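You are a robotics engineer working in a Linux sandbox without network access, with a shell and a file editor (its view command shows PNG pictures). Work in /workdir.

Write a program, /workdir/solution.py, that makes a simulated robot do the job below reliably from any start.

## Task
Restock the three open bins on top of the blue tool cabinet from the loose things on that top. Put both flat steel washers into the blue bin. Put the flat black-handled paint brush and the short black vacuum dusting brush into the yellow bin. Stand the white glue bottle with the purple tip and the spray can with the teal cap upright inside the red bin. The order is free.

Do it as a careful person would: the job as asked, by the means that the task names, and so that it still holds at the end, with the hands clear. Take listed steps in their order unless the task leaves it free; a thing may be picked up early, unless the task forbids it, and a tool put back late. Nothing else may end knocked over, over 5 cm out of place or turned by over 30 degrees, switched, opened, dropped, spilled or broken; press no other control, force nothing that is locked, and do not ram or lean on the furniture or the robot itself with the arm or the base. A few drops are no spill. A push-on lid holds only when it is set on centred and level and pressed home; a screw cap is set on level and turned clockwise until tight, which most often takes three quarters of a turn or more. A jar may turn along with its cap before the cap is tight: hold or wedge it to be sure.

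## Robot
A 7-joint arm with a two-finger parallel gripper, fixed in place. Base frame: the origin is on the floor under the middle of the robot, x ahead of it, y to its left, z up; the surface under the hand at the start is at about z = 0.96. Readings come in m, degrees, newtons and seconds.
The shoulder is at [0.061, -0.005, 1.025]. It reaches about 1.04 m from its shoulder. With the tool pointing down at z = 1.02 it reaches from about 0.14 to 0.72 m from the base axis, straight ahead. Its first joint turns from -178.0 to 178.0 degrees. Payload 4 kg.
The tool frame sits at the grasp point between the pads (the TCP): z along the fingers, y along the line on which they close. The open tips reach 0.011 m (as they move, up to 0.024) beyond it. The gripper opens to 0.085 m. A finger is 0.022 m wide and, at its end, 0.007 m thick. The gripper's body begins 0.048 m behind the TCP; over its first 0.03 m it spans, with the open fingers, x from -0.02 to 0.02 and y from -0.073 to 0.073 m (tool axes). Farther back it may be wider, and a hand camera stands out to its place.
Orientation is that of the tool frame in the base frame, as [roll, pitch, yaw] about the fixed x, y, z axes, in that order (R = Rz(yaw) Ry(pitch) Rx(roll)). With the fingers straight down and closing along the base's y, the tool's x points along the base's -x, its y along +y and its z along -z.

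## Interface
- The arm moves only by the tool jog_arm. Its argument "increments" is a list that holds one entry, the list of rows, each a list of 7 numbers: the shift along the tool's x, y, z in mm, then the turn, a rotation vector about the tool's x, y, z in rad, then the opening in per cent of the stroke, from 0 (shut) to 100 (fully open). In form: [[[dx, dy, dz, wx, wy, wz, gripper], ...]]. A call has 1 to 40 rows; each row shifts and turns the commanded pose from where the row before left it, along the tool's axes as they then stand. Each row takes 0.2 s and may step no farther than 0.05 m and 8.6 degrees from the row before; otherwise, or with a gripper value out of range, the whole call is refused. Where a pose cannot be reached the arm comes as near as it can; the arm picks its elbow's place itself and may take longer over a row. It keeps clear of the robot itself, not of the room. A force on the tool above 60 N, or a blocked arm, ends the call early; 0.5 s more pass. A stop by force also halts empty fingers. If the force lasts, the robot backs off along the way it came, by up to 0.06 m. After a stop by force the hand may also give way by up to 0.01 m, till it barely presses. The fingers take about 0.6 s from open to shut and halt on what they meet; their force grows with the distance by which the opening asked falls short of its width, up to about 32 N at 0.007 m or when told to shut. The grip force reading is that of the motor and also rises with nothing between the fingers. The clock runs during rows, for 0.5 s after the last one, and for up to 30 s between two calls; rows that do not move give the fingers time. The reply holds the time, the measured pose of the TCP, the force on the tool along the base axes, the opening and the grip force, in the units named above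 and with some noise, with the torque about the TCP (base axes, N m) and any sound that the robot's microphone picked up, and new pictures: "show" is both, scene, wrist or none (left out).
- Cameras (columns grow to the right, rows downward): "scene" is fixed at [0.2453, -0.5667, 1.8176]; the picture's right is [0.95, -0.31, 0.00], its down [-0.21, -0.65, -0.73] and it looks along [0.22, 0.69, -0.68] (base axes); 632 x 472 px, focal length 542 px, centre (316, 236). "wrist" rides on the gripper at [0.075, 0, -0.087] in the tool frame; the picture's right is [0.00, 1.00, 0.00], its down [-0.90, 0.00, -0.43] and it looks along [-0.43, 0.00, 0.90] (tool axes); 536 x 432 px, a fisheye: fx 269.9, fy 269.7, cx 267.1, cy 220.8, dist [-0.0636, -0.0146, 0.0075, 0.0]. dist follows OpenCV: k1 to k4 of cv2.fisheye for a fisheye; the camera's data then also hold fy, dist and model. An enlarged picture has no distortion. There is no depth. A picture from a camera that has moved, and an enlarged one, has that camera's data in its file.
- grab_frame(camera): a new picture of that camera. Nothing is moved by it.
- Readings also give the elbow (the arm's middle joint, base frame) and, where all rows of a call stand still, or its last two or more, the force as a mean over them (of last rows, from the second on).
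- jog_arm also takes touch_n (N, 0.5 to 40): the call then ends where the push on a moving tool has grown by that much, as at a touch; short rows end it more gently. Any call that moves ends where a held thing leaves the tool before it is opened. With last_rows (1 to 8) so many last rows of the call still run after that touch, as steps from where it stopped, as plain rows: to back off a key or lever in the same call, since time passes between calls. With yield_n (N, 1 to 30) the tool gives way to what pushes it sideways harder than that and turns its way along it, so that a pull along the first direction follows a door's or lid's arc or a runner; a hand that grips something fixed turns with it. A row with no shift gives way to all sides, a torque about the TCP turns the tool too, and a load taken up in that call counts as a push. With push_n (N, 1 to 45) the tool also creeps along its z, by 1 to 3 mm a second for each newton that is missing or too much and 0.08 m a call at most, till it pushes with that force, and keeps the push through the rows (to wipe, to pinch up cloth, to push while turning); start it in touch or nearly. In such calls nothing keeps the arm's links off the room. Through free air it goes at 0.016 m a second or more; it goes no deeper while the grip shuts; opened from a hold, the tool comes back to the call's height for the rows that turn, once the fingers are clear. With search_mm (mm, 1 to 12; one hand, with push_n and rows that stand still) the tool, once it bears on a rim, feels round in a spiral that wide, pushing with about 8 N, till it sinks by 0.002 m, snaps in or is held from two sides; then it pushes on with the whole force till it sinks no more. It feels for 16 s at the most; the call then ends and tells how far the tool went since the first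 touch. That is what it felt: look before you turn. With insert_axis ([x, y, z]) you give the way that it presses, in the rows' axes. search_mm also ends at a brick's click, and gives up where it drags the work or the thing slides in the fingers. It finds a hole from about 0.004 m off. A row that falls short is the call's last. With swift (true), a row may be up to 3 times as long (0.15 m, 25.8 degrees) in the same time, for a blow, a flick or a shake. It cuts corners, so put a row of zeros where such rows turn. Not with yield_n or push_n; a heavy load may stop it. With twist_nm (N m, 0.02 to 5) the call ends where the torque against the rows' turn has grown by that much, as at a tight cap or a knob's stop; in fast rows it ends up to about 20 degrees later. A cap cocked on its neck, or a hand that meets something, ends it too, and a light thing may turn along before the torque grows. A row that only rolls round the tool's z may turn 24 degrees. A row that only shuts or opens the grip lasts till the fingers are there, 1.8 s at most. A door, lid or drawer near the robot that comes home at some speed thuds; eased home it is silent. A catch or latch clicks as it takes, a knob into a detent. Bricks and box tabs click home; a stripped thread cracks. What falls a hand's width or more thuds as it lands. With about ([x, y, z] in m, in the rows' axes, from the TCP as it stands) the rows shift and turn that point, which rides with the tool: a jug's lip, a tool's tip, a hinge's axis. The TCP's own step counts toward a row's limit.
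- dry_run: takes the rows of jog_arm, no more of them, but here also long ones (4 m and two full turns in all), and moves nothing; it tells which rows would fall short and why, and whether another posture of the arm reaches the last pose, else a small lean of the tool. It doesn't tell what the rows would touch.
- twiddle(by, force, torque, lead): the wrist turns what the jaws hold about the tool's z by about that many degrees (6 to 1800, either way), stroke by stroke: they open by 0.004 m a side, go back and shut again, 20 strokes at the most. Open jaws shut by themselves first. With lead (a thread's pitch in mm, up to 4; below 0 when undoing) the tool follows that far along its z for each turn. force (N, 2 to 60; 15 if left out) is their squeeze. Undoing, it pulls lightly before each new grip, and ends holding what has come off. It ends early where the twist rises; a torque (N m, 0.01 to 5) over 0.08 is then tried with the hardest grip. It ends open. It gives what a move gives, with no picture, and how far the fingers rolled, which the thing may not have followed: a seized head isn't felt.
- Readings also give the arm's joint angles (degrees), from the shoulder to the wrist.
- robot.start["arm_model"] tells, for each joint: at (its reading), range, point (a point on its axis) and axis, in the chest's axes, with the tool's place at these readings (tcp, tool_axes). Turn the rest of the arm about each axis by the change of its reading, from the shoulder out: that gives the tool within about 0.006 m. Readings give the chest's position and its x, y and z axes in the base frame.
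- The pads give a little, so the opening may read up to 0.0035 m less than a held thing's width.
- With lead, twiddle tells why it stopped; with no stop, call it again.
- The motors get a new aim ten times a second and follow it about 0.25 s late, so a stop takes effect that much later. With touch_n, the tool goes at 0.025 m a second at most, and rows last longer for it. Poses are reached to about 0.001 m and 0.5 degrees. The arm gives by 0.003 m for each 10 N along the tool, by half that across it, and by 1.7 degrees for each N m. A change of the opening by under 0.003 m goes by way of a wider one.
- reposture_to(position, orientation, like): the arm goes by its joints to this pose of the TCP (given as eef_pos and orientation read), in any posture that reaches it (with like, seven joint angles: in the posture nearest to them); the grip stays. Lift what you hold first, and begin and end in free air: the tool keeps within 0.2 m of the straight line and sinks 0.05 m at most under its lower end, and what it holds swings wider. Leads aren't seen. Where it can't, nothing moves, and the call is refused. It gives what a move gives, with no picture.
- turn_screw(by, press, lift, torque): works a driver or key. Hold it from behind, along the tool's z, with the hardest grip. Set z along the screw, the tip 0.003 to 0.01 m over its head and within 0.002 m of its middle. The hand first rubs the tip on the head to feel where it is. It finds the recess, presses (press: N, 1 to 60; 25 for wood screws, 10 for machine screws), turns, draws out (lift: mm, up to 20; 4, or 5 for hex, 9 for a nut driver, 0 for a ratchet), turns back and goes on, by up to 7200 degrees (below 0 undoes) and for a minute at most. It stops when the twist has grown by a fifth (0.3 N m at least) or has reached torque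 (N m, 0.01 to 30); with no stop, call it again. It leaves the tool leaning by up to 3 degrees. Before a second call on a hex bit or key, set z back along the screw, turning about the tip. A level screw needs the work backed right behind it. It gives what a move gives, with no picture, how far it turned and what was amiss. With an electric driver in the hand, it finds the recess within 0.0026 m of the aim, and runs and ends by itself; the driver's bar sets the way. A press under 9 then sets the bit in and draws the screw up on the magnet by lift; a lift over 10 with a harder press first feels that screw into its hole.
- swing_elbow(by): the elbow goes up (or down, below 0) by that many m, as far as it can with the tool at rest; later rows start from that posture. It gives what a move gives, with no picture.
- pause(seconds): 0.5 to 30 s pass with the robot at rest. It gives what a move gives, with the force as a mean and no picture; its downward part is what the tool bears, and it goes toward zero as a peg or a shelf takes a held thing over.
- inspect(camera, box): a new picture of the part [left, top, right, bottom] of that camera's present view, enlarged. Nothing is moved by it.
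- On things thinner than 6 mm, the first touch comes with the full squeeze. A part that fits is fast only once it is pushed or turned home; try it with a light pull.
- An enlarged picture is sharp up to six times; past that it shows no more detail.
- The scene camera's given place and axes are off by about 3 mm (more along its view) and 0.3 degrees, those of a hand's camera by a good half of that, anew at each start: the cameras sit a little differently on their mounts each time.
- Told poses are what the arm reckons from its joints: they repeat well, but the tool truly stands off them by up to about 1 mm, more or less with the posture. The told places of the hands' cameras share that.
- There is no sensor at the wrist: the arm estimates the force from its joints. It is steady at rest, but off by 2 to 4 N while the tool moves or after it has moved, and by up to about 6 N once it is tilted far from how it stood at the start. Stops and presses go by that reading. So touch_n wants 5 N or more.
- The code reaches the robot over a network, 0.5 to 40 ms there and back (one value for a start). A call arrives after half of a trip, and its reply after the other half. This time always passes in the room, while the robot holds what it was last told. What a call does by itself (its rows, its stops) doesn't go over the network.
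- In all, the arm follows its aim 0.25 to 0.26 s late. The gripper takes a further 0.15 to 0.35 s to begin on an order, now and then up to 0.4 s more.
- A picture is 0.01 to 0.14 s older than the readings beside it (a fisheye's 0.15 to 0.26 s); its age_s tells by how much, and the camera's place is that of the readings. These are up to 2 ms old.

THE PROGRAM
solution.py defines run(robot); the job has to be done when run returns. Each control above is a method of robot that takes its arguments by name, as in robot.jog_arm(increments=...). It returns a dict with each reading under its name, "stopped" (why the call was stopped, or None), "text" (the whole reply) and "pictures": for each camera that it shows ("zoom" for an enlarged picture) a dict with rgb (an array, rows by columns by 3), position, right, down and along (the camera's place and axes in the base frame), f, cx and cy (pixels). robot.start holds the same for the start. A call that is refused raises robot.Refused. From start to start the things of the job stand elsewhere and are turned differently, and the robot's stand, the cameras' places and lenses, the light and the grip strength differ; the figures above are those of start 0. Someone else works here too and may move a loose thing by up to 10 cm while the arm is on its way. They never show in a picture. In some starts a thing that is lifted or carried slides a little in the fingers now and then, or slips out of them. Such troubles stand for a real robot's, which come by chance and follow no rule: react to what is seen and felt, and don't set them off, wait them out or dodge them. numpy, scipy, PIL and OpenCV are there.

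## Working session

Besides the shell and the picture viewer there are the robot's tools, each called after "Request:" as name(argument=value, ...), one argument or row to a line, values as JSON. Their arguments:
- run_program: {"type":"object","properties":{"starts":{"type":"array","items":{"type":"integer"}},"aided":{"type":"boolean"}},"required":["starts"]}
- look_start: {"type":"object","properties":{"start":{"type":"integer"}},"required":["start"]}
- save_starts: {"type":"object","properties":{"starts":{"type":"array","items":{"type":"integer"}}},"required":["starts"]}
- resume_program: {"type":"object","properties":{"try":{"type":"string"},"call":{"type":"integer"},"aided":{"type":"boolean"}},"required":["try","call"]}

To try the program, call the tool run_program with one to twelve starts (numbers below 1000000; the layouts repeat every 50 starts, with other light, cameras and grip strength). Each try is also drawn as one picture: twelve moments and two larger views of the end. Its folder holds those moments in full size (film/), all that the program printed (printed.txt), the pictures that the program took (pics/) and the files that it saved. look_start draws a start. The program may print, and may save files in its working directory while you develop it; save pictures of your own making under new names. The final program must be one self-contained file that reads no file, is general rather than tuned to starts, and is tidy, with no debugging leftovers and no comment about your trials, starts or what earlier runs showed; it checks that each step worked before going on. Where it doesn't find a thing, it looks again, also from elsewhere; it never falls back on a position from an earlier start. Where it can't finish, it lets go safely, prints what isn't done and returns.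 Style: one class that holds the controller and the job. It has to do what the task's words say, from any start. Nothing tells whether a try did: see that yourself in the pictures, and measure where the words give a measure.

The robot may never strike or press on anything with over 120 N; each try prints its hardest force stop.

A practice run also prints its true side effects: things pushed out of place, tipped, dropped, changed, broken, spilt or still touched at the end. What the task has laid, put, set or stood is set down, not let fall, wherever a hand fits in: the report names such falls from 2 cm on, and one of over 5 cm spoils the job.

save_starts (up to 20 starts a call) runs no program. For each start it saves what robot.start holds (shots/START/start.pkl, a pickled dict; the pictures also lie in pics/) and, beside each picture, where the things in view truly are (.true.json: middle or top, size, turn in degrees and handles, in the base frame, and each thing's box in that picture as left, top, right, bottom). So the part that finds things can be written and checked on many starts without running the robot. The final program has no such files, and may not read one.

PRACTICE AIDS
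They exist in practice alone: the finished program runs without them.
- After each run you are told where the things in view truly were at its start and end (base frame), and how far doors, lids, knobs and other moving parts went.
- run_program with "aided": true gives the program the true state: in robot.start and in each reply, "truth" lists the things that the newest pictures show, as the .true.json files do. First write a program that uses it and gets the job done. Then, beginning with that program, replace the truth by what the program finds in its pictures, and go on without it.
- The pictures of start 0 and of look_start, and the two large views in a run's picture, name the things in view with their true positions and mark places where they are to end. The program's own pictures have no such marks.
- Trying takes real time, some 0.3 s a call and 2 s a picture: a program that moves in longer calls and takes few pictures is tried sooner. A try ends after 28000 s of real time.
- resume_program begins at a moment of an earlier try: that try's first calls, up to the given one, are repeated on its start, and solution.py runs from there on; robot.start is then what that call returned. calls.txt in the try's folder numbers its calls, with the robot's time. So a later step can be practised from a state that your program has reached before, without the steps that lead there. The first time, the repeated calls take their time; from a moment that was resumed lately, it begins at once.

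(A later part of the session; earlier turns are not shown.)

```bash
cd /workdir; cat src/f_job.py
```

```text
    # ---------------------------------------------------------------- the job

    def approach(self, thing):
        """Bring the open fingers round a thing that is seen to be still there; give the plan."""
        doubted = False
        for attempt in range(8):
            self.look_from(thing.base[:3, 3])
            seen = self.look_again(thing, from_afar=True)
            if not seen:
                raise RuntimeError(f"the {thing.kind} is not where it was")
            trusted = doubted and apart(seen.base, thing.base) < 0.008
            off_centre = aside(seen.base, thing.base) > 0.03
            thing.base, thing.rest, doubted = seen.base, seen.rest, False
            if off_centre:
                continue
            may_drag = attempt < 5 and not self.is_in_place(thing)
            if is_fallen(thing):
                if (self.stand_up(thing, WORST / 2) or (may_drag and self.drag(thing))
                        or self.stand_up(thing, WORST)):
                    continue
                raise RuntimeError(f"the hand has no room to stand the {thing.kind} up")
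            grip, choice, cost = self.plan_grip(thing, JOB[thing.kind].pitch)
            tight = cost > 8 or self.pick_cost(thing, grip[None])[0] > 1.5
            if tight and may_drag and thing.kind in FLAT and self.drag(thing):
                continue
            if cost > WORST and thing.kind == "washer":     # the pads' corners hold it less surely
                grip, choice, cost = self.plan_grip(thing, (0, 0.65))
            if cost > WORST:
                if self.is_in_place(thing):
                    self.stowed.append(thing)
                raise RuntimeError(f"the hand has no room for the {thing.kind}")
            goal = thing.base @ grip
            self.set_fingers(JOB[thing.kind].come)
            self.travel(goal @ shift(z=-HOVER))
            if ((trusted or self.is_unchanged(thing))
                    and self.slide(shift(z=0.005) @ goal, pace=0.005, touch_n=8)
                    and (trusted or self.is_unchanged(thing))):
                return grip, choice
            self.note("DOUBT", thing.kind)
            self.slide(goal @ shift(z=-HOVER))
            doubted = True
        raise RuntimeError(f"the fingers do not get round the {thing.kind}")

    def stand_up(self, thing, limit):
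        """Tip a fallen thing up unless that costs over the limit; tell whether it was tried."""
        choice, cost = self.minimise(lambda tries: self.raisings(thing, thing.base, tries)[2],
                                     *RAISING)
        self.note("raise", thing.kind, choice, cost)
        if cost > limit:
            return False
        (frames,), (grip,), _ = self.raisings(thing, thing.base, choice[None])
        poses, opening = frames @ grip, JOB[thing.kind].come
        self.set_fingers(opening)
        self.travel(poses[0] @ shift(z=-HOVER))
        if self.slide(poses[0], pace=0.005, touch_n=8):
            self.set_fingers(0)
            if self.holds(thing.kind) and self.slide(*shift(z=0.004) @ poses[1:], pace=0.01):
                self.touch_down(poses[-1])
                thing.base, thing.rest = frames[-1], np.eye(4)
            self.set_fingers(opening)
        self.slide(self.aim @ shift(z=-HOVER))
        return True

    def drag(self, thing):
        """Draw a lying thing into the open under the fingertips; tell whether it was tried."""
        touch, move, cost = self.plan_drag(thing)
        if cost > WORST or np.linalg.norm(move[:2, 3]) < 0.006:
            return False
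        self.set_fingers(AJAR)
        self.travel(touch @ shift(z=-HOVER))
        if self.slide(shift(z=0.005) @ touch, pace=0.005, touch_n=8):
            self.touch_down(touch)
            self.slide(shift(z=-0.001) @ self.aim, shift(z=-0.001) @ move @ self.aim, pace=0.004)
            thing.base = move @ thing.base
        self.slide(self.aim @ shift(z=-HOVER))
        return True

    def pick(self, thing, grip):
        job, goal = JOB[thing.kind], thing.base @ grip
        if thing.kind in ("washer", "paint brush"):
            self.touch_down(shift(z=-0.001) @ goal)
            self.slide(shift(z=-0.0008) @ self.aim)
        else:
            self.slide(goal, pace=0.005, touch_n=8)
        for opening in job.squeeze:
            self.set_fingers(opening)
        if not self.holds(thing.kind) or self.reading["gripper_width"] > job.width + 0.007:
            self.set_fingers(job.come)
            self.slide(goal @ shift(z=-HOVER))
            raise RuntimeError(f"the grip on the {thing.kind} failed")
        self.things = [other for other in self.things if other is not thing]
        self.held = body(thing.kind, np.linalg.inv(grip), thing.rest)
        self.held.origin = shift(z=LIFT) @ goal

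    def sag(self):
        """How far a held can has slid down in the fingers: its cap then looks smaller."""
        if self.held.kind != "spray can":
            return 0
        view, sags = self.glance(), np.arange(0, 0.06, 0.001)
        cap = apply(self.pose @ self.held.base @ shift(z=-sags), ring(0.033, 0.171))
        seen = (colour_mask(view, "teal").sum(0) > 5).sum()
        self.note("sag", seen, sags[np.abs(np.ptp(project(view, cap)[0], axis=1) - seen).argmin()])
        return sags[np.abs(np.ptp(project(view, cap)[0], axis=1) - seen).argmin()]

    def carry(self, goal):
        """Lift the load and take it to a pose, unless a look on the way shows something moved."""
        start = self.here()
        start[2] = max(start[2], self.held.origin[2, 3])
        way = self.plan_way(start, goal)
        for waypoint, pace in ((start, 0.006), (way[0], CARRY)):
            self.drive([waypoint], pace)
            if self.sag() > 0.01:
                self.held.origin = self.aim
                raise RuntimeError(f"the {self.held.kind} slid in the fingers")
        if self.look_round([self.glance(), self.glance("scene")]):
            return False
        self.drive(way[1:], CARRY)
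        return True

    def place(self, thing, grip, choice):
        def placings(tries):
            return self.placings(thing, np.tile(grip, (len(tries), 1, 1)), tries)

        job = JOB[thing.kind]
        for _ in range(4):
            choice, _ = self.minimise(lambda tries: placings(tries)[2], *PLACING, 300, 12, 100,
                                      [choice])
            (gate,), (spot,), _ = placings(choice[None])
            near = shift(z=NEAR) @ spot
            descent = between(gate, near, 13)
            roomy = (self.clearance(descent)[0] > 0.009) & (descent[:, 2, 3] > spot[2, 3] + 0.04)
            self.note("placing", choice, _, np.cumprod(roomy[1:]).sum())
            if not self.carry(descent[np.cumprod(roomy[1:]).sum()]):
                continue
            if self.slide(near, pace=0.005, touch_n=8):
                self.touch_down(shift(z=-choice[5]) @ spot)
            elif self.pose[2, 3] - self.sag() > spot[2, 3] + 0.01:
                self.slide(gate)
                continue
            self.stowed.append(body(thing.kind, self.pose @ self.held.base))
            self.held = None
            self.set_fingers(job.go)
            self.slide(max(near, self.aim, key=lambda pose: pose[2, 3]), gate, pace=0.012)
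            return
        raise RuntimeError(f"the {thing.kind} does not go into the {job.bin} bin")

    def stow(self, thing):
        colour = JOB[thing.kind].bin
        grip, choice = self.approach(thing)
        self.pick(thing, grip)
        self.place(thing, grip, choice)
        known = len(self.things)
        self.look_into(colour)
        arrived = [other for other in self.things[known:] if other.kind == thing.kind]
        if not arrived:
            raise RuntimeError(f"the {thing.kind} is not to be seen in the {colour} bin")
        self.stowed.append(arrived[0])

    def put_back(self):
        """Set what is in the hand down where it was taken, or failing that on what is below it.

        The can is set down firmly: that presses its cap home again if it has come off.
        """
        kind = self.held.kind
        with suppress(RuntimeError):
            self.travel(shift(z=LIFT) @ self.held.origin)
        if self.held:
            self.held = None
            self.slide(shift(z=TOP - self.aim[2, 3]) @ self.aim, pace=0.002,
                       touch_n=25 if kind == "spray can" else 7)
            self.set_fingers(JOB[kind].come)
            self.slide(self.aim @ shift(z=-HOVER))

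    def straighten(self, colour):
        """Draw a bin that was knocked aside back to its place, by the top of a side wall."""
        def ways(tries):
            at, side, pitch = tries.T
            grips = (shift(at, np.copysign(0.073, side), 0.109) @ turn(y=-pitch) @ DOWN
                     @ shift(z=-tip_reach(0)))
            return between(now @ grips, home @ grips, 5)

        def cost(tries):
            way = with_approaches(ways(tries))
            return (self.crowding(self.room(way, opening, others).min(1), 0.012)
                    + self.strain(way).max(1) + tries ** 2 @ (50, 0, 1))

        box, opening = self.bins[colour], 0.025
        now, home = facing_out(box.base), self.homes[colour]
        others = [thing for thing in self.obstacles()[0] if thing is not box]
        best, lowest = self.minimise(cost, (-0.07, -1, 0), (0.07, 1, 0.6))
        if lowest > WORST:
            raise RuntimeError(f"the hand has no room to draw the {colour} bin back")
        way = ways(best[None])[0]
        self.note("straighten", colour, best, lowest)
        self.set_fingers(opening)
        self.travel(way[0] @ shift(z=-HOVER))
        if self.slide(way[0], pace=0.005, touch_n=8):
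            self.set_fingers(0)
            self.slide(way[-1], pace=0.004, touch_n=15)
            self.set_fingers(opening)
            self.move_bin(colour, self.aim @ np.linalg.inv(way[0]) @ box.base)
        self.slide(self.aim @ shift(z=-HOVER))

    def work(self, failures):
        """See where everything is and stow it, first what has given the least trouble."""
        self.survey()
        while todo := [thing for thing in self.things if not self.is_done(thing)
                       and failures[thing.kind] < ATTEMPTS * JOB[thing.kind].count]:
            todo.sort(key=lambda thing: list(JOB).index(thing.kind))
            thing = min(todo, key=lambda thing: failures[thing.kind] // 3)
            failures[thing.kind] += 1
            self.stow(thing)
        for colour in self.knocked_aside():
            if failures[colour] < ATTEMPTS / 2:
                failures[colour] += 1
                self.straighten(colour)
                raise RuntimeError(f"the {colour} bin had to be drawn back to its place")
        for kind in filter(self.missing, JOB):
            if failures[kind] < ATTEMPTS * JOB[kind].count:
                failures[kind] += JOB[kind].count
                raise RuntimeError(f"a {kind} is not to be seen")

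    def run(self):
        failures = Counter()
        for _ in range(4 * ATTEMPTS):
            try:
                self.work(failures)
                break
            except (RuntimeError, self.robot.Refused) as trouble:
                print(f"Looking again: {trouble}.")
                self.note("TROUBLE", trouble)
            with suppress(RuntimeError, self.robot.Refused):
                if self.held:
                    self.put_back()
        with suppress(RuntimeError, self.robot.Refused):
            if self.cabinet:
                self.look_from((self.cabinet.base @ shift(-0.15))[:3, 3], 0.42)
        for kind, job in JOB.items():
            done = sum(thing.kind == kind and self.is_in_place(thing) for thing in self.things)
            if done < job.count:
                print(f"Not done: {job.count - done} {kind} for the {job.bin} bin.")
        for colour in self.knocked_aside():
            print(f"Not done: the {colour} bin is not back in its place.")


def run(robot):
    Restocker(robot).run()
```

```bash
cd /workdir; cat src/a_head.py
```

```text
"""Restock the three bins on the tool cabinet from the loose things on its top.

Lengths are in metres, angles in radians, and poses are 4 x 4 matrices in the base frame.
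Most helpers work on whole batches of poses, so that plans and fits can be found by sampling.
"""
from collections import Counter, namedtuple
from contextlib import suppress
from types import SimpleNamespace

import cv2
import numpy as np
from scipy import fft
from scipy.ndimage import map_coordinates
from scipy.spatial.transform import Rotation

TOP = 0.96                    # height of the mat on the cabinet
BIN_FLOOR = 0.004             # height of a bin's floor above the mat
BIN_ROOM = (0.110, 0.068)     # half length and half width of a bin's floor
MAT = (0.223, 0.334)          # half depth and half width of the mat
STROKE = 0.085
AJAR = 0.003                  # the fingers press on a thing this far apart, so as not to nip it
FAR = 0.09                    # nothing farther off than this matters for clearance
HOVER = 0.06                  # the last look at a thing is taken this far before the grip
LIFT = 0.03                   # the hold is checked at this height
LOW = 0.045                   # a load goes higher than this only where it has to
NEAR = 0.025                  # the last stretch of setting down goes straight down
CARRY = 0.028                 # the step from row to row with a load
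WORST = 30                    # a plan that costs more is too tight to be carried out
ATTEMPTS = 6                  # for each thing
CAMERA = np.array([0.075, 0, -0.087])
DOWN = np.diag([1.0, -1.0, -1.0, 1.0])

# A shape is a list of solids: middle x, y, z, half sizes x, y, z, and a radius added in x and y.
# A bin's x runs from its low front to its back. The cabinet has its rim, the wall and the shelf.
SHAPES = {
    "cabinet": [(-0.227, 0, 0, 0.004, 0.342, 0.012, 0), (0.227, 0, 0, 0.004, 0.342, 0.012, 0),
                (0, -0.338, 0, 0.231, 0.004, 0.012, 0), (0, 0.338, 0, 0.231, 0.004, 0.012, 0),
                (0.44, 0, 0.5, 0.2, 1.0, 0.6, 0), (0, 0.565, 0.5, 0.3, 0.2, 0.6, 0)],
    "bin": [(0, -0.073, 0.0625, 0.1175, 0.002, 0.0625, 0),
            (0, 0.073, 0.0625, 0.1175, 0.002, 0.0625, 0),
            (0.112, 0, 0.0625, 0.006, 0.075, 0.0625, 0),
            (-0.114, 0, 0.035, 0.0035, 0.075, 0.035, 0),
            (-0.114, -0.069, 0.0625, 0.0035, 0.006, 0.0625, 0),
            (-0.114, 0.069, 0.0625, 0.0035, 0.006, 0.0625, 0)],
    "spray can": [(0, 0, 0.088, 0, 0, 0.088, 0.033)],
    "glue bottle": [(0, 0, 0.054, 0, 0, 0.054, 0.033), (0, 0, 0.115, 0, 0, 0.007, 0.024),
                    (0, 0, 0.136, 0, 0, 0.014, 0.0145), (0, 0, 0.162, 0, 0, 0.013, 0.006)],
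    "paint brush": [(-0.035, 0, 0.006, 0.045, 0, 0.006, 0.0095),
                    (0.058, 0, 0.006, 0.038, 0.021, 0.006, 0)],
    "dusting brush": [(0, 0, -0.015, 0, 0, 0.041, 0.0145), (0.0155, 0, 0.039, 0, 0, 0.019, 0.023)],
    "washer": [(0, 0, 0.0013, 0, 0, 0.0013, 0.012)],
}

# For each kind of thing, in the order of work: its bin, how many there are, its width where it is
# gripped and the least that reads as a hold, the openings with which the fingers come, squeeze and
# go, the pitch and roll of the tool that it bears, and how far back from its middle it is gripped.
# The can is taken aslant, to reach its body below the push-on cap. A washer is squeezed lightly,
# or it springs out from between the fingertips.
Handling = namedtuple("Handling", "bin count width least come squeeze go pitch roll span")
JOB = {
    "spray can": Handling("red", 1, 0.066, 0.05, 0.085, [0], 0.08, (0.85, 1.15), 0, 0),
    "glue bottle": Handling("red", 1, 0.0285, 0.019, 0.06, [0], 0.052, (-0.3, 0.9), 0, 0),
    "paint brush": Handling("yellow", 1, 0.016, 0.007, 0.036, [0], 0.025, (-0.5, 0.7), 0, -0.07),
    "dusting brush": Handling("yellow", 1, 0.029, 0.019, 0.052, [0], 0.038, (-0.5, 0.7), 0.4,
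                              -0.04),
    "washer": Handling("blue", 2, 0.024, 0.0224, 0.038, [0.0255, 0.0215], 0.03, (0, 0), 0, 0),
}
TINTS = {"red": (1, -0.5, -0.5), "blue": (-1, 0, 1), "yellow": (0.5, 0.5, -1)}
BINS = tuple(TINTS)
TALL = {"spray can": 0.033, "glue bottle": 0.021}     # height of the axis when it lies
MIDDLE = 0.088                                        # half the height of either

# For the flat things: the height of the outline and of the top, and the least score of a sighting
# on the mat and in a bin.
Flat = namedtuple("Flat", "outline top on_mat in_bin")
FLAT = {"washer": Flat(0.002, 0.0025, 0.7, 0.7), "paint brush": Flat(0.008, 0.011, 0.47, 0.63),
        "dusting brush": Flat(0.018, 0.033, 0.62, 0.67)}

# The choices in setting down, lowest and highest: x and y in the bin, the tool's yaw, its added
# lean in x and y, the gap left below, and the shift in x and y and the outward lean above the bin.
PLACING = np.array([(-0.09, -0.05, -2.6, -0.6, -0.6, 0, -0.12, -0.08, 0),
                    (0.09, 0.05, 2.6, 0.6, 0.6, 0.016, 0.04, 0.08, 0.5)])

# The choices in standing a fallen thing up: the tool's pitch, and the turn and shift of the foot.
RAISING = np.array([(-1.4, -3, -0.12, -0.12), (1.4, 3, 0.12, 0.12)])

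# The choices of a way: the shift of the end of its low run and the share of the way that this
# covers, then the shift and the outward lean of a waypoint over that end and of one over the goal.
DETOURS = np.array([(-0.28, -0.15, 0, 0, *(-0.15, -0.15, 0, -0.3) * 2),
                    (0.1, 0.15, 0.02, 1, *(0.1, 0.15, 0.25, 0.6) * 2)])

# Colours as ranges of OpenCV's hue, saturation and value.
COLOURS = {
    "red": [((0, 105, 28), (9, 255, 255)), ((162, 105, 28), (180, 255, 255))],
    "yellow": [((17, 115, 70), (34, 255, 255))],
    "blue": [((101, 80, 35), (122, 255, 255))],
    "teal": [((76, 80, 45), (98, 255, 255))],
    "purple": [((125, 65, 55), (152, 255, 255))],
    "white": [((0, 0, 105), (180, 70, 255))],
    "label": [((0, 0, 85), (180, 80, 255)), ((76, 60, 45), (98, 255, 255))],
}


def shift(x=0.0, y=0.0, z=0.0):
    step = np.stack(np.broadcast_arrays(x, y, z), -1)
    pose = np.tile(np.eye(4), step.shape[:-1] + (1, 1))
    pose[..., :3, 3] = step
    return pose


def turn(x=0.0, y=0.0, z=0.0):
    vector = np.stack(np.broadcast_arrays(x, y, z), -1)
    pose = np.tile(np.eye(4), vector.shape[:-1] + (1, 1))
    matrix = Rotation.from_rotvec(vector.reshape(-1, 3)).as_matrix()
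    pose[..., :3, :3] = matrix.reshape(vector.shape[:-1] + (3, 3))
    return pose


def lean(x, y):
    """The turn that swings what points down toward the level direction (x, y), by its length."""
    return turn(y, -x)


def ground(x, y, heading, height=0.0):
    return shift(x, y, TOP + height) @ turn(z=heading)


def heading_of(pose):
    return np.arctan2(pose[..., 1, 0], pose[..., 0, 0])


def wrap(angle):
    return (angle + np.pi) % (2 * np.pi) - np.pi


def facing_out(base):
    """A bin's frame, turned end for end if need be so that its x points away from the robot."""
    return ground(*base[:2, 3], wrap(2 * heading_of(base)) / 2)


def tool_pose(reading):
    pose = shift(*reading["eef_pos"])
    pose[:3, :3] = Rotation.from_euler("xyz", reading["orientation"], degrees=True).as_matrix()
    return pose


def to_pose(vector):
    x, y, z, lean_x, lean_y, yaw = np.moveaxis(vector, -1, 0)
    return shift(x, y, z) @ lean(lean_x, lean_y) @ turn(z=yaw) @ DOWN


def to_vector(pose):
    """A tool pose as its place, its lean in x and y, and its yaw, which is least facing outward."""
    (x, y, z), finger = np.moveaxis(pose[..., :3, 3], -1, 0), np.moveaxis(pose[..., :3, 2], -1, 0)
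    leaning = finger[:2] / np.sinc(np.arccos(np.clip(-finger[2], -1, 1)) / np.pi)
    azimuth = np.arctan2(y, x)
    yaw = azimuth + wrap(heading_of(lean(*-leaning) @ pose) - azimuth)
    return np.stack([x, y, z, *leaning, yaw], -1)


def between(start, end, count):
    """Poses on the straight ways from each start to its end."""
    start, end = to_vector(start), to_vector(end)
    end[..., 5] = start[..., 5] + wrap(end[..., 5] - start[..., 5])
    return to_pose(np.linspace(start, end, count, axis=-2))


def stations(ways, count):
    """Evenly spaced poses on ways that are given by their waypoints, and the ways' lengths."""
    legs = np.diff(ways, axis=1)
    lengths = np.linalg.norm(legs * (1, 1, 1, 0.2, 0.2, 0.15), axis=-1)[:, None] + 1e-9
    total = lengths.sum(-1, keepdims=True)
    gone = np.linspace(0, 1, count + 1)[1:, None] * total
    shares = np.clip((gone - lengths.cumsum(-1)) / lengths + 1, 0, 1)
    return to_pose(ways[:, :1] + shares @ legs), total.ravel()


def with_approaches(ways):
    """Ways of the tool, with the poses by which it comes to their start and leaves their end."""
    ends = ways[:, [0, -1]]
    return np.concatenate([ways, ends @ shift(z=-HOVER / 2), ends @ shift(z=-HOVER)], 1)


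def apart(first, second):
    """How far two poses are apart, a turn counted at an arm of 0.12 m."""
    difference = (first - second)[..., :3, :] * (0.085, 0.085, 0.085, 1)
    return np.linalg.norm(difference, axis=(-2, -1))


def apply(pose, points):
    return points @ np.swapaxes(pose[..., :3, :3], -1, -2) + pose[..., None, :3, 3]


def over(value, limit, scale):
    """A penalty that is nil up to the limit and one at a scale beyond it."""
    return (np.maximum(value - limit, 0) / scale) ** 2


def ring(radius, z, count=16):
    angle = np.arange(count) * 2 * np.pi / count
    return np.column_stack([radius * np.cos(angle), radius * np.sin(angle), np.full(count, z)])


def along(corners, step):
    """Evenly spaced points on a line through the corners."""
    corners = np.array(corners, float)
    way = np.r_[0, np.cumsum(np.linalg.norm(np.diff(corners, axis=0), axis=1))]
    at = np.linspace(0, way[-1], max(2, round(way[-1] / step) + 1))
    return np.column_stack([np.interp(at, way, column) for column in corners.T])


def skin(solids):
    """Points spread over the sides of a shape."""
    points = []
    for x, y, z, half_x, half_y, half_z, radius in solids:
        circle = apply(turn(z=np.pi / 16), ring(1, 0))
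        edge = np.sign(circle) * (half_x, half_y, 0) + radius * circle
        edge = along([*edge, edge[0]], 0.012)[:-1] + (x, y, z)
        spiral = np.tile(edge, (int(np.ceil(half_z / 0.03 - 0.25)), 1))
        spiral[:, 2] += np.linspace(-half_z, half_z, len(spiral))
        points += [edge - (0, 0, half_z), spiral, edge + (0, 0, half_z)]
    return np.vstack(points)


def body(kind, base, rest=np.eye(4), solids=None):
    """A thing: its level frame on what it rests on, and how its shape lies in that frame."""
    return SimpleNamespace(kind=kind, base=base, rest=rest, solids=solids or SHAPES[kind])


def is_fallen(thing):
    return thing.kind in TALL and thing.rest[2, 2] < 0.5


def aside(first, second):
    """The level distance between two frames."""
    return np.linalg.norm((first - second)[..., :2, 3], axis=-1)


def distance(points, bodies):
    """Signed distance from each point to the nearest of the bodies, up to FAR."""
    flat = np.ascontiguousarray(points.reshape(-1, 3).T, np.float32)
    nearest = np.full(flat.shape[1], FAR, np.float32)
    for thing in bodies:
        solids = np.array(thing.solids, np.float32)
        inverse = np.linalg.inv(thing.base @ thing.rest).astype(np.float32)
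        local = inverse[:3, :3] @ flat + inverse[:3, 3:]
        extent = solids[:, 3:6] + solids[:, 6:] + 0.07
        low, high = (solids[:, :3] - extent).min(0), (solids[:, :3] + extent).max(0)
        near = np.flatnonzero(((local > low[:, None]) & (local < high[:, None])).all(0))
        local, best = local[:, near], nearest[near]
        for solid in solids:
            x, y, z = np.abs(local - solid[:3, None]) - solid[3:6, None]
            best = np.minimum(best, corner_distance(corner_distance(x, y) - solid[6], z))
        nearest[near] = best
    return nearest.reshape(points.shape[:-1])


def corner_distance(a, b):
    return np.sqrt(np.maximum(a, 0) ** 2 + np.maximum(b, 0) ** 2) + np.minimum(np.maximum(a, b), 0)


def tip_reach(width):
    """How far the fingertips stand beyond the TCP: they swing on links as they open."""
    return np.sqrt(0.0572 ** 2 - (width / 2 - 0.0059) ** 2) - 0.033


def tip_corners(width):
    return np.array([(x, side * (width / 2 + y), tip_reach(width))
                     for x in (-0.011, 0.011) for y in (0, 0.007) for side in (-1, 1)])


def hand_balls(width):
    """Fingers, gripper, cameras and wrist as balls (x, y, z, radius) in the tool frame."""
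    inner, tip = 500 * width, 1000 * tip_reach(width)
    knuckle = (np.interp(width, (0, 0.03, 0.06, STROKE), (56, 60.5, 62.5, 62)), -63 - 295 * width)
    finger = [(x, inner + 3.5, tip - 4, 4.5) for x in (-7, 0, 7)]
    finger += [(x, inner + 6.5, tip - z, 7) for x in (-4, 4) for z in (12, 23, 34)]
    outer_link = along([(inner + 24, tip - 50), knuckle], 12)
    inner_link = along([(inner + 7, tip - 45), (13, -78)], 19)
    links = [(x, y, z, 7) for x in (-7.5, 7.5) for y, z in outer_link]
    links += [(x, y, z, 7) for x in (-13, 13) for y, z in inner_link]
    palm = [(0, 12, -63, 16), (0, 27, -83, 17),
            (-47, 10, -91, 9), (-47, 10, -112, 10), (-39, 10, -91, 9)]
    cameras = [(84, 7, -90, 8), (91, 7, -103, 8), (71, 7, -96, 8), (78, 7, -109, 8),
               (64, 34, -152, 14), (64, 12, -152, 14), (44, 34, -152, 14)]
    wrist = [(*point, 8) for point in ring(30, -110, 14)]
    wrist += [(58, 0, -112, 7), (45, 0, -118, 7), (0, 0, -310, 50)]
    wrist += [(0, 0, z, 39) for z in (-138, -160, -190, -220, -250, -280)]
    side = np.array(finger + links + palm + cameras)
    return np.vstack([side, side * (1, -1, 1, 1), wrist]) / 1000


def project(view, points):
    """Columns and rows of points in a view's picture."""
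    ray = points - view["position"]
    x, y, z = ray @ view["right"], ray @ view["down"], ray @ view["along"]
    if view.get("model") == "fisheye":
        radius = np.hypot(x, y) + 1e-9
        angle = np.minimum(np.arctan2(radius, z), 1.5)
        scale = angle * np.polyval([*view["dist"][::-1], 1], angle ** 2) / radius
    else:
        scale = 1 / np.maximum(z, 0.01)
    return (view["cx"] - 0.5 + view["f"] * scale * x,
            view["cy"] - 0.5 + view.get("fy", view["f"]) * scale * y)


def sample(view, image, points, outside=0.0):
    column, row = project(view, points)
    return map_coordinates(image, [row, column], order=1, cval=outside, output=np.float32)


def colour_cast(picture):
    """How the light and the camera tint and dim grey, which most of the room is."""
    pixels = cv2.blur(picture["rgb"], (5, 5)).reshape(-1, 3)
    pixels = pixels[pixels.min(1) > 25]
    brightness = pixels.mean(1, keepdims=True)
    return np.median(pixels / brightness, axis=0) * min(np.percentile(brightness, 90) / 155, 1)


def colour_mask(view, colour):
    return np.any([cv2.inRange(view["hsv"], low, high) for low, high in COLOURS[colour]], axis=0)


def disc(radius):
    return cv2.getStructuringElement(cv2.MORPH_ELLIPSE, (2 * radius + 1,) * 2)


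def grow(mask, pixels):
    return cv2.dilate(mask.astype(np.uint8), disc(pixels)) > 0


def coloured_parts(kind):
    """The convex parts of a bin (named by its colour) or of a tall thing, by their colour.

    The first colour is the one whose outline shows sharply.
    """
    if kind == "spray can":
        cap = [ring(0.033, z, 30) for z in (0.131, 0.15, 0.17)] + [ring(0.029, 0.1755, 30)]
        return {"teal": [np.vstack(cap)],
                "label": [ring(0.031, z, 12) for z in (0.008, 0.05, 0.09)]}
    if kind == "glue bottle":
        collar = [ring(0.0143, z, 20) for z in (0.134, 0.141, 0.149)]
        nozzle = [ring(0.007, 0.153, 8), ring(0.005, 0.164, 8), ring(0.003, 0.175, 8)]
        return {"purple": [np.vstack(collar), np.vstack(nozzle)],
                "white": [ring(0.017, 0.092), ring(0.014, 0.108)]}
    high = np.array([(-0.1165, 0.075, 0.125), (0.1165, 0.075, 0.125), (-0.116, 0.073, 0.069)])
    low = np.array([(-0.113, 0.071, 0.001), (0.113, 0.071, 0.001)])
    mirror = np.array((1, -1, 1))
    side = np.array([high[0], high[1], low[1], low[0]])
    walls = [side, side * mirror, [high[1], high[1] * mirror, low[1] * mirror, low[1]],
             [high[2], high[2] * mirror, low[0] * mirror, low[0]], [*low, *low[::-1] * mirror]]
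    return {kind: [np.vstack([along([wall[i - 1], wall[i]], 0.012) for i in range(4)])
                   for wall in walls]}


def contour(eye, parts):
    """Which points of the convex parts lie on their common outline, as seen from the eye."""
    sight = np.vstack(parts).mean(0) - eye
    across = np.linalg.svd(sight[None])[2][1:]
    canvas, drawn = np.zeros((1000, 1000), np.uint8), []
    for part in parts:
        ray = part - eye
        flat = ray @ across.T * (sight @ sight / np.maximum(ray @ sight, 1e-4))[:, None]
        drawn.append(np.int32(np.clip(1500 * flat + 500, 2, 997)))
        cv2.fillConvexPoly(canvas, cv2.convexHull(drawn[-1]), 1)
    column, row = np.vstack(drawn).T
    return grow(canvas == 0, 1)[row, column]


def lying(height, roll=0.0):
    """The rest of a shape whose z runs along the ground frame's x at this height."""
    return shift(z=height) @ turn(x=roll) @ turn(y=np.pi / 2)


def outlines(kind, on_mat):
    """For each way that a flat thing can lie: its rest, and its outline as seen from above.

    An outline is a list of (line, shade). The thing is on the left of each line, and the shade
    tells how much brighter it is there. In a bin it is not brightness but greyness that counts.
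    """
    circle = ring(1, 0, 24)[[*range(24), 0], :2]
    if kind == "washer":
        return [(np.eye(4), [(0.012 * circle, 1), (0.0065 * circle[::-1], 1.5)])]
    if kind == "paint brush":
        side = np.array([(0.029, 0.02), (0.021, 0.012), (0.008, 0.0065), (-0.01, 0.0065),
                         (-0.06, 0.009), (-0.083, 0.0065)])
        inner, edge, outer = ([*half, *half[::-1] * (1, -1)]
                              for half in (side + (0, by) for by in (-0.002, 0, 0.0015)))
        ferrule = [(0.057, -0.021), (0.057, 0.021), (0.0305, 0.021), (0.0305, -0.021),
                   (0.057, -0.021)]
        bristles = [(0.057, -0.021), (0.092, -0.022), (0.092, 0.022), (0.057, 0.021)]
        return [(np.eye(4), [(outer, -0.4), (inner, 0.4), (ferrule, 1), (bristles, 0.7)] if on_mat
                 else [([*edge, *bristles, edge[0]], 1)])]
    tube = [(0.016, 0.0145), (-0.055, 0.0135), (-0.055, -0.0135), (0.016, -0.0145)]
    arc = circle[[*range(16, 24), *range(9)]] * (0.021, 0.027)
    dark = -1 if on_mat else 1
    return [(lying(0.018, roll), [(tube, dark), (arc + (0.039, 0.0155 * np.sin(roll)), 0.6 * dark)])
            for roll in (-1.9, 1.9, np.pi)]


def stencil(outline):
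    """An outline as weighted points, x + iy: on its edge with their normals, and inside it."""
    grid = np.mgrid[-0.09:0.1:0.004, -0.046:0.05:0.004].reshape(2, -1).T
    edge, normals, tones = [], [], np.zeros(len(grid))
    for line, shade in outline:
        inside = [cv2.pointPolygonTest(np.float32(line), point, True) > 0.001 for point in grid]
        line = along(line, 0.002) @ (1, 1j)
        edge += [*(line[1:] + line[:-1]) / 2]
        normals += [*1j * np.diff(line) * shade]
        tones[inside] += shade * np.sign((line[:-1].conj() @ line[1:]).imag)
    return SimpleNamespace(edge=np.array(edge), normals=normals / np.abs(normals).sum(),
                           fill=grid[tones != 0] @ (1, 1j),
                           tones=tones[tones != 0] / np.abs(tones).sum())
```

```bash
cd /workdir; cat src/b_see.py src/c_look.py
```

```text
class Restocker:
    """Finds the things, plans grips and ways that keep clear, and does and checks the job."""

    def __init__(self, robot):
        self.robot = robot
        self.reading = robot.start
        self.aim = self.pose
        self.opening = STROKE
        self.random = np.random.default_rng(0)
        model = robot.start["arm_model"]
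        joints = np.array(model["point"])
        self.shoulder = robot.start["chest position"] + np.r_[joints[0, :2], joints[1, 2]]
        self.links = np.linalg.norm(np.diff([*joints[[1, 3, 5]], model["tcp"]], axis=0), axis=1)
        self.casts = {camera: colour_cast(robot.start["pictures"][camera])
                      for camera in ("scene", "wrist")}
        self.cabinet = None
        self.bins = {}
        self.homes = {}                                     # where the bins stood at first
        self.contents = {colour: [] for colour in BINS}     # what lay in the bins beforehand
        self.things = []                                    # the things of the job, as last seen
        self.stowed = []                                    # where they were set down in the bins
        self.held = None
        self.guard = {}                                     # options that make travel wary

    def minimise(self, cost, low, high, first=600, rounds=10, batch=150, seeds=()):
        """Search a box of parameters for the least cost, in ever finer steps round the best."""
        low, high = np.array(low, float), np.array(high, float)
        share = self.random.beta(1.5, 1.5, (first, len(low)))
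        tried = np.vstack([*seeds, low + share * (high - low)])
        costs = cost(tried)
        for spread, keep in zip(np.geomspace(0.12, 0.003, rounds), np.geomspace(20, 3, rounds)):
            best = np.argsort(costs)[:round(keep)]
            steps = self.random.normal(0, spread, (batch, len(low))) * (high - low)
            steps *= self.random.random(steps.shape) < max(0.35, 2.5 / len(low))
            fresh = np.clip(tried[self.random.choice(best, batch)] + steps, low, high)
            tried, costs = np.vstack([tried[best], fresh]), np.r_[costs[best], cost(fresh)]
        return tried[costs.argmin()], costs.min()

    # ---------------------------------------------------------------- seeing

    def view(self, picture, camera):
        """A picture with its true colours and the pixels that the arm or the lens's rim hides."""
        view = dict(picture, on_hand=camera == "wrist")
        view["rgb"] = np.uint8(np.clip(picture["rgb"] / self.casts[camera] + 0.5, 0, 255))
        view["hsv"] = cv2.cvtColor(cv2.GaussianBlur(view["rgb"], (0, 0), 0.7), cv2.COLOR_RGB2HSV)
        hidden = np.zeros(view["rgb"].shape[:2], np.uint8)
        if view.get("model") == "fisheye":
            hidden[:] = 1
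            centre = round(view["cx"]), round(view["cy"])
            cv2.circle(hidden, centre, round(0.97 * view["f"]), 0, -1)
        balls = hand_balls(self.reading["gripper_width"])
        forearm = apply(self.pose, np.array([(0, 0, -self.links[2]), (0, 0, -0.2)]))
        arm = [self.shoulder - (0, 0, 0.3), self.shoulder, self.reading["elbow"], *forearm]
        for middle, radius in [*zip(apply(self.pose, balls[:, :3]), balls[:, 3] + 0.003),
                               *((point, 0.075) for point in along(arm, 0.03))]:
            ray = middle - view["position"]
            if ray @ view["along"] > 0.03:
                across = np.linalg.svd(ray[None])[2][1:]
                edge = np.column_stack(project(view, middle + ring(radius, 0)[:, :2] @ across))
                cv2.fillConvexPoly(hidden, cv2.convexHull(edge.round().astype(np.int32)), 1)
        return dict(view, hidden=hidden > 0)

    @staticmethod
    def beyond(view, colour, points):
        """By how many pixels points lie outside a colour (inside: below 0; hidden: NaN)."""
        if colour not in view:
            mask = colour_mask(view, colour).astype(np.uint8)
            gap = (cv2.distanceTransform(1 - mask, cv2.DIST_L2, 3) + mask - 0.5
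                   - cv2.distanceTransform(mask, cv2.DIST_L2, 3))
            view[colour] = np.where(view["hidden"], np.float32(np.nan), gap.clip(-99, 99))
        return sample(view, view[colour], points, np.nan)

    def in_sight(self, view, kind, pose, points):
        """Those points of a thing at a pose, if one is given, that nothing else hides."""
        if pose is None:
            return points
        rays = view["position"] - apply(pose, points)
        rays *= np.minimum(0.35 / np.linalg.norm(rays, axis=1, keepdims=True), 1)
        way = apply(pose, points) + np.linspace(0, 1, 60)[:, None, None] * rays
        others = self.bins | {thing.kind: thing for thing in self.things if thing.kind in TALL}
        if self.held:
            others["held"] = body(self.held.kind, self.pose @ self.held.base, self.held.rest)
        others.pop(kind, None)
        return points[distance(way, [self.cabinet, *others.values()]).min(0) > 0.003]

    def marks(self, views, kind, pose=None):
        """For each view and each colour of a thing, the points where that colour should show."""
        return [(view, colour, self.in_sight(view, kind, pose, np.vstack(parts)[::3]))
                for colour, parts in coloured_parts(kind).items() for view in views]

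    def stray(self, marks, poses):
        """The share of a thing's marks that would lie outside their colours at each pose."""
        total, weight = 0.06, 0.1
        for view, colour, points in marks:
            gap = self.beyond(view, colour, apply(poses, points))
            total += np.nan_to_num(np.sqrt(np.clip(gap - 1, 0, 20) / 20), nan=0.06).sum(-1)
            weight += np.where(np.isnan(gap), 0.1, 1).sum(-1)
        return total / weight

    def fit(self, views, kind, near, span, rest=np.eye(4), first=600):
        """The ground frame, within a span (x, y, heading) of another, that suits a thing's colours.

        Also gives the misfit: near 0 where its outline is seen there, 1 where it is not.
        """
        def stray(tries):
            return self.stray(marks, ground(*tries.T) @ rest)

        def misfit(tries):
            poses, total, weight = ground(*tries.T) @ rest, 1, 1
            for view, points in zip(views, edges):
                slack = 0.003 if view["on_hand"] else 0.012
                slack = 1 + slack * view["f"] / np.linalg.norm(placed[0][0] - view["position"])
                gap = np.abs(self.beyond(view, colour, apply(poses, points))) / slack
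                trust = 1.0 if view["on_hand"] else 0.5
                total += trust * np.nan_to_num(1 - np.exp(-gap ** 2), nan=0.1).sum(-1)
                weight += trust * np.where(np.isnan(gap), 0.1, 1).sum(-1)
            return total / weight + (0 if kind in BINS else stray(tries))

        colour, parts = next(iter(coloured_parts(kind).items()))
        cloud = np.vstack(parts)
        middle, fine = np.r_[near[:2, 3], heading_of(near)], np.minimum(span, (0.015, 0.015, 0.1))
        if span[0] > fine[0]:
            marks = self.marks(views, kind)
            middle, _ = self.minimise(stray, middle - span, middle + span, first, 8, 100, [middle])
        for reach in (fine, fine / 3):
            pose = ground(*middle) @ rest
            marks, placed = self.marks(views, kind, pose), [apply(pose, part) for part in parts]
            edges = [self.in_sight(view, kind, pose, cloud[contour(view["position"], placed)])
                     for view in views]
            low, high = middle - reach, middle + reach
            middle, cost = self.minimise(misfit, low, high, 80, 5, 30, [middle])
        return ground(*middle), cost

    def find_cabinet(self, views):
        """Fit the blue rim with the dark mat inside it."""
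        corners = np.array([(1, 1), (-1, 1), (-1, -1), (1, -1), (1, 1)])
        rim, inside = (along(np.column_stack([corners * np.add(MAT, by), np.full(5, z)]), 0.03)
                       for by, z in ((0.004, 0.012), (-0.02, 0)))
        maps = []
        for view in views:
            off = cv2.distanceTransform(np.uint8(~colour_mask(view, "blue")), cv2.DIST_L2, 3)
            on_top = (view["hsv"][..., 2] < 90) & (view["hsv"][..., 1] < 80)
            on_top |= colour_mask(view, "red") | colour_mask(view, "yellow")
            maps += [(view, np.sqrt(np.minimum(off / 20, 1)), rim),
                     (view, cv2.GaussianBlur(np.float32(~on_top), (0, 0), 3), inside)]

        def cost(tries):
            poses = ground(*tries.T)
            return np.mean([sample(view, image, apply(poses, points), 0.7).mean(-1)
                            for view, image, points in maps], axis=0)

        best, misfit = self.minimise(cost, (0.4, -0.25, -0.2), (0.85, 0.25, 0.2), 3000, 12, 200)
        return body("cabinet", ground(*best)) if misfit < 0.6 else None

    def find_bin(self, views, colour):
        """The likeliest ground frame of a bin, anywhere on the cabinet, and its misfit."""
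        fits = []
        while len(fits) < 12 and not any(misfit < 0.4 for _, misfit in fits):
            rough, _ = self.fit(views, colour, self.cabinet.base, (0.18, 0.29, np.pi), first=2500)
            fits += [self.fit(views, colour, rough @ turn(z=quarter * np.pi / 2), (0.05, 0.05, 0.4),
                              first=150) for quarter in range(4)]
        self.note("bin", colour, [round(float(f[1]), 2) for f in fits])
        return min(fits, key=lambda fit: fit[1])

    def find_tall(self, views, kind, near, span):
        """The sighting, if any, of a tall thing within a span of a place, standing or fallen."""
        stands, misfit = self.fit(views, kind, near, (*span, 0), first=2500)
        self.note("tall", kind, misfit)
        if misfit > 0.5:
            rest = lying(TALL[kind]) @ shift(z=-MIDDLE)
            lies, other = self.fit(views, kind, near, (*span, np.pi), rest, first=8000)
            self.note("lying", kind, other)
            if other < min(misfit, 0.8):
                return [body(kind, lies, rest)]
        return [body(kind, stands)] if misfit < 0.8 else []

    def surface(self, view, colour, height, others, window=None):
        """A view redrawn from above, 1 mm to the pixel, on the mat or on a bin's floor.

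        Gives the frame of the drawing, the points that its pixels show, and which of them are not
        hidden by the hand, the bins or the other things.
        """
        owner, half = (self.bins[colour], BIN_ROOM) if colour else (self.cabinet, MAT)
        frame = owner.base @ shift(z=BIN_FLOOR if colour else 0)
        low, high = -np.array(half), np.array(half)
        if window:
            middle = (np.linalg.inv(frame) @ window[0])[:2, 3].clip(low, high)
            low, high = np.maximum(low, middle - window[1]), np.minimum(high, middle + window[1])
        frame = frame @ shift(*low)
        x, y = np.mgrid[0:high[0] - low[0]:0.001, 0:high[1] - low[1]:0.001]
        points = apply(frame, np.stack([x, y, np.full_like(x, height)], -1))
        hidden = sample(view, np.float32(view["hidden"]), points, 1) > 0
        eye = apply(np.linalg.inv(frame), view["position"][None])[0]
        shadow = np.zeros(x.shape, np.uint8)
        for thing in [*self.bins.values(), *others]:
            for solids in [[solid] for solid in thing.solids] if thing is owner else [thing.solids]:
                ray = apply(np.linalg.inv(frame) @ thing.base @ thing.rest, skin(solids)) - eye
                cast = eye + ray * ((height - eye[2]) / np.minimum(ray[:, 2:], -0.005))
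                cv2.fillConvexPoly(shadow, cv2.convexHull(np.int32(1000 * cast[:, 1::-1])), 1)
        return frame, points, ~grow(hidden | (shadow > 0), 4)

    def find_flat(self, view, kind, colour=None, window=None):
        """The best matches of a flat thing in a view, on the mat or in a bin, with their scores."""
        others = [thing for thing in self.things
                  if thing.kind in TALL or (kind == "dusting brush" != thing.kind and not colour)]
        frame, points, seen = self.surface(view, colour, FLAT[kind].outline, others, window)
        if seen.sum() < 500:
            return []
        pixel = view["f"] * 0.001 / np.linalg.norm(points[seen].mean(0) - view["position"])
        rgb = cv2.GaussianBlur(np.float32(view["rgb"]), (0, 0), max(0.5, 0.5 * pixel))
        shade = np.log(rgb.mean(2) + 10)
        if colour:
            shade = -np.log(np.maximum(rgb @ np.float32(TINTS[colour]), 0) + 40)
        shade = cv2.GaussianBlur(sample(view, shade, points), (0, 0), 0.8)
        if kind == "dusting brush" and not colour:  # black on black, told by its fine detail
            detail = np.hypot(*np.gradient(shade - cv2.GaussianBlur(shade, (0, 0), 2)))
            detail = 1 - np.exp(-(detail / (4 * np.median(detail[seen]))) ** 2)
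            shade = 0.5 * cv2.morphologyEx(shade - 2 * detail, cv2.MORPH_OPEN, disc(3))
            shade = cv2.GaussianBlur(cv2.dilate(shade, disc(1)), (0, 0), 1.5)
        slope = np.tensordot((1, 1j), np.gradient(shade), 1)
        tone = np.tanh(2 * (shade - np.median(shade[seen])))
        share = 0 if kind == "washer" else 0.4
        slope *= (1 - share) * seen / np.hypot(np.abs(slope), 0.04)
        tone *= share * seen
        found = []
        for rest, outline in outlines(kind, not colour):
            for place, score in self.matches(slope, tone, stencil(outline),
                                             1 if kind == "washer" else 72):
                found.append(body(kind, frame @ shift(*place[:2]) @ turn(z=place[2]), rest))
                found[-1].score = score
        self.note("flat", kind, colour, [round(float(f.score), 2) for f in self.distinct(found)[:3]])
        least = FLAT[kind].in_bin if colour else FLAT[kind].on_mat
        return self.distinct([thing for thing in found
                              if thing.score > least - 0.1 * self.was_set_down(thing)])

    def find_contents(self, view, colour):
        """Boxes round whatever lies in a bin: all that has not the hue of its floor."""
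        frame, points, seen = self.surface(view, colour, 0.008, self.things)
        rgb = np.stack([sample(view, view["rgb"][..., band], points) for band in range(3)], -1)
        hue = cv2.GaussianBlur(rgb + 1, (0, 0), 1.5)
        hue /= hue.sum(-1, keepdims=True)
        floor = np.median(hue[seen], axis=0) - 1 / 3
        foreign = seen & ((hue - 1 / 3) @ floor < 0.4 * floor @ floor)
        boxes = []
        for blob in cv2.findContours(np.uint8(grow(foreign, 3)), cv2.RETR_EXTERNAL,
                                     cv2.CHAIN_APPROX_SIMPLE)[0]:
            (x, y), (length, width), angle = cv2.minAreaRect(blob[..., ::-1])
            if length * width > 400:
                base = frame @ shift(x / 1000, y / 1000) @ turn(z=np.radians(angle))
                box = (0, 0, 0.02, length / 2000, width / 2000, 0.02, 0)
                boxes.append(body("contents", base, solids=[box]))
                self.note("contents", colour, x, y, length, width)
        return boxes

    def matches(self, slope, tone, marks, headings):
        """The places (x, y, heading) where a stencil best suits a drawing's slopes and tones."""
        def cost(places):
            spin = np.exp(1j * places[:, 2:])
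            score = 0
            for image, points, weights in ((slope, marks.edge, marks.normals * spin),
                                           (tone, marks.fill, marks.tones)):
                cells = 1000 * (points * spin + (places[:, :2] @ (1, 1j))[:, None])
                values = map_coordinates(image, [cells.real, cells.imag], order=1)
                score += (values * weights.conj()).real.sum(-1)
            return -score

        def spectrum(points, weights):
            stamp = np.zeros(size, np.complex64)
            cells = np.round(points / 0.002)
            np.add.at(stamp, (np.int32(cells.real), np.int32(cells.imag)), weights)
            return fft.fft2(stamp).conj()

        rows, columns = len(tone) // 2, len(tone.T) // 2
        size = [fft.next_fast_len(side + 52) for side in (rows, columns)]
        slopes, tones = (fft.fft2(np.complex64(image[:2 * rows, :2 * columns])
                                  .reshape(rows, 2, columns, 2).mean((1, 3)), size)
                         for image in (slope, tone))
        angles = np.arange(headings) * 2 * np.pi / headings
        spectra = (slopes * spectrum(marks.edge * spin, marks.normals * spin)
                   + tones * spectrum(marks.fill * spin, marks.tones)
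                   for spin in np.exp(1j * angles))
        scores = [fft.ifft2(product).real[:rows, :columns] for product in spectra]
        best, which = np.max(scores, axis=0), np.argmax(scores, axis=0)
        span = (0.004, 0.004, 0.08 * (headings > 1))
        for _ in range(3):
            i, j = np.unravel_index(best.argmax(), best.shape)
            best[max(i - 8, 0):i + 9, max(j - 8, 0):j + 9] = -1
            place = np.array([0.002 * i, 0.002 * j, angles[which[i, j]]])
            place, lowest = self.minimise(cost, place - span, place + span, 80, 6, 30, [place])
            yield place, -lowest

    @staticmethod
    def distinct(matches):
        """The matches from best to worst, without those that repeat a better one."""
        kept = []
        for match in sorted(matches, key=lambda thing: -thing.score):
            if all(aside(match.base, other.base) > 0.018 for other in kept):
                kept.append(match)
        return kept

    def note(self, *words):
        pass

    @property
    def pose(self):
        return tool_pose(self.reading)

    def glance(self, camera="wrist"):
        reply = self.robot.grab_frame(camera=camera)
        return self.view(reply["pictures"][camera], camera)

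    def close_up(self, point, radius):
        """An enlarged picture of what is round a point, by the hand's camera."""
        lens = self.robot.start["pictures"]["wrist"]
        point = apply(tool_pose(self.robot.start) @ np.linalg.inv(self.pose), point[None])[0]
        column, row = project(lens, point)
        half = lens["f"] * np.arctan(radius / np.linalg.norm(point - lens["position"]))
        box = np.clip([column - half, row - half, column + half, row + half],
                      0, lens["rgb"].shape[1::-1] * 2)
        reply = self.robot.inspect(camera="wrist", box=[int(side) for side in box])
        return self.view(reply["pictures"]["zoom"], "wrist")

    def look_from(self, point, height=0.37):
        """Bring the hand's camera straight over a point, leaning the tool out as reach demands."""
        azimuth = np.arctan2(*(point[:2] - self.shoulder[:2])[::-1])
        poses = (ground(*point[:2], azimuth, height) @ turn(y=-np.linspace(0.44, 1.0, 15))
                 @ DOWN @ shift(*-CAMERA))
        self.travel(poses[self.strain(poses).argmin()])
        self.set_fingers(STROKE)
        self.unwind(azimuth)

    def bin_of(self, thing):
        """The colour of the bin that a thing is in, if any."""
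        middle = apply(thing.base @ thing.rest, skin(thing.solids)).mean(0, keepdims=True)
        for colour, box in self.bins.items():
            if (np.abs(apply(np.linalg.inv(box.base), middle)[0, :2]) < BIN_ROOM).all():
                return colour
        return None

    def is_in_place(self, thing):
        return self.bin_of(thing) == JOB[thing.kind].bin and not is_fallen(thing)

    def was_set_down(self, thing):
        slack = 0.01 if thing.kind == "washer" else 0.02
        return any(other.kind == thing.kind and aside(other.base, thing.base) < slack
                   for other in self.stowed)

    def is_done(self, thing):
        """Whether a thing is in its place and was set down there, and did not just fall in."""
        return self.is_in_place(thing) and self.was_set_down(thing)

    def missing(self, kind):
        return JOB[kind].count - sum(thing.kind == kind for thing in self.things)

    def knocked_aside(self):
        return [colour for colour, home in self.homes.items()
                if apart(facing_out(self.bins[colour].base), home) > 0.035]

    def add_things(self, found):
        """Note those of the sightings that are of things whose place is not known."""
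        for thing in found:
            known = [other.base for other in self.things if other.kind == thing.kind]
            if self.missing(thing.kind) and all(aside(thing.base, base) > 0.011 for base in known):
                self.things.append(thing)
                self.note("ADD", thing.kind, thing.base[:3, 3], np.degrees(heading_of(thing.base)))

    def move_bin(self, colour, base):
        """Note a bin's new place, with all that lies in it."""
        box = self.bins[colour]
        move = facing_out(base) @ np.linalg.inv(facing_out(box.base))
        inside = [thing for thing in self.things + self.stowed if self.bin_of(thing) == colour]
        for thing, before in [(thing, thing.base) for thing in inside + self.contents[colour]]:
            thing.base = move @ before
        box.base = base
        self.note("BIN", colour, base[:2, 3], np.degrees(heading_of(base)))

    def look_for_cabinet(self):
        for azimuth in (0, 0.35, -0.35):
            self.travel(turn(z=azimuth) @ ground(0.48, 0, 0, 0.34) @ turn(y=-0.44) @ DOWN)
            self.cabinet = self.find_cabinet([self.glance(), self.glance("scene")])
            if self.cabinet:
                return
        raise RuntimeError("the cabinet is not to be seen")

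    def sweep(self, depth):
        """Wide and close views from a row of places across the top, shifted a little each time."""
        side = 1 if self.pose[1, 3] > self.cabinet.base[1, 3] else -1
        depth, width = self.random.uniform((depth - 0.02, 0.21), (depth + 0.02, 0.26))
        wide, close = [], []
        for y in side * np.linspace(width, -width, 5):
            point = (self.cabinet.base @ shift(depth, y))[:3, 3]
            self.look_from(point)
            wide.append(self.glance())
            close.append(self.close_up(point + (0.03, 0, 0), 0.2))
        return wide + [self.glance("scene")], close

    def survey(self):
        """Look over the top and into the bins, and from elsewhere while something is missing."""
        if not self.cabinet:
            self.look_for_cabinet()
        self.things = [thing for thing in self.things if thing.kind in FLAT and self.is_done(thing)]
        for row, depth in enumerate((-0.1, 0.06, -0.17)):
            wide, close = self.sweep(depth)
            for colour in BINS:
                if colour not in self.bins:
                    self.bins[colour] = body("bin", self.find_bin(wide, colour)[0])
            for kind in filter(self.missing, JOB):
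                if kind in TALL:
                    self.add_things(self.find_tall(wide, kind, self.cabinet.base, MAT))
                else:
                    found = [thing for view in close for thing in self.find_flat(view, kind)]
                    self.add_things(self.distinct(found))
            for colour in BINS if row == 0 else ():
                self.look_into(colour)
            if not any(map(self.missing, JOB)):
                break
        self.guard = {"touch_n": 15} if any(map(self.missing, TALL)) else {}

    def locate_bin(self, views, colour):
        """Note just where a bin is. Its back is the end with neither a cut-out nor a label."""
        base, misfit = self.fit(views, colour, self.bins[colour].base, (0.015, 0.015, 0.1))
        self.note("refit", colour, misfit)
        if misfit > 0.4:
            base, misfit = min((base, misfit), self.find_bin(views, colour), key=lambda fit: fit[1])
        if misfit > 0.6:
            raise RuntimeError(f"the {colour} bin is not to be seen")
        back = np.mgrid[0.116:0.117, -0.045:0.05:0.015, 0.045:0.12:0.012].reshape(3, -1).T
        ends = [base, base @ turn(z=np.pi)]
        gaps = [self.stray([(view, colour, self.in_sight(view, colour, pose, back))
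                            for view in views], pose) for pose in ends]
        self.note("ends", colour, *gaps)
        self.move_bin(colour, ends[np.argmin(gaps)])
        self.homes.setdefault(colour, facing_out(base))

    def look_into(self, colour):
        """Look into a bin from above: note its place, what it held before, and what has come in."""
        middle = self.bins[colour].base[:3, 3]
        self.look_from(middle + self.random.uniform((-0.05, -0.01, 0), (-0.01, 0.01, 0)))
        wide, close = [self.glance(), self.glance("scene")], self.close_up(middle, 0.15)
        self.locate_bin(wide, colour)
        self.look_round(wide)
        for kind in filter(self.missing, JOB):
            self.add_things(self.find_flat(close, kind, colour) if kind in FLAT
                            else self.find_tall(wide, kind, self.bins[colour].base, (0.13, 0.13)))
        if not any(self.bin_of(thing) == colour for thing in self.things):
            self.contents[colour] = self.find_contents(close, colour)

    def look_round(self, views):
        """Follow the tall things that are seen to have been moved; tell whether any was."""
        moved, span = False, (0.12, 0.12, 0.4)
        for thing in [thing for thing in self.things if thing.kind in TALL]:
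            base, misfit = self.fit(views, thing.kind, thing.base, span, thing.rest, first=300)
            before, after = (self.stray(self.marks(views, thing.kind, pose), pose)
                             for pose in (thing.base @ thing.rest, base @ thing.rest))
            self.note("round", thing.kind, before, after, misfit, np.linalg.norm((base - thing.base)[:2, 3]))
            if misfit < 0.4 and after < before - 0.15:
                self.note("MOVED", thing.kind)
                thing.base, moved = base, True
        return moved

    def look_again(self, thing, from_afar=False):
        """A fresh sighting of a thing near its last place, or None."""
        views = [self.glance(), self.glance("scene")]
        self.look_round(views)
        if thing.kind in TALL:
            found = self.find_tall(views, thing.kind, thing.base, (0.13, 0.13))
        else:
            view = self.close_up(thing.base[:3, 3], 0.14) if from_afar else views[0]
            found = self.find_flat(view, thing.kind, self.bin_of(thing), (thing.base, 0.16))
        return min(found[:JOB[thing.kind].count], default=None,
                   key=lambda other: aside(other.base, thing.base))

    def is_unchanged(self, thing):
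        """Whether a thing and the tall ones round it are seen to be still where they were."""
        before = np.array([other.base for other in self.things])
        seen = self.look_again(thing)
        return (seen and apart(seen.base, thing.base) < 0.012
                and np.allclose(before, [other.base for other in self.things]))
```

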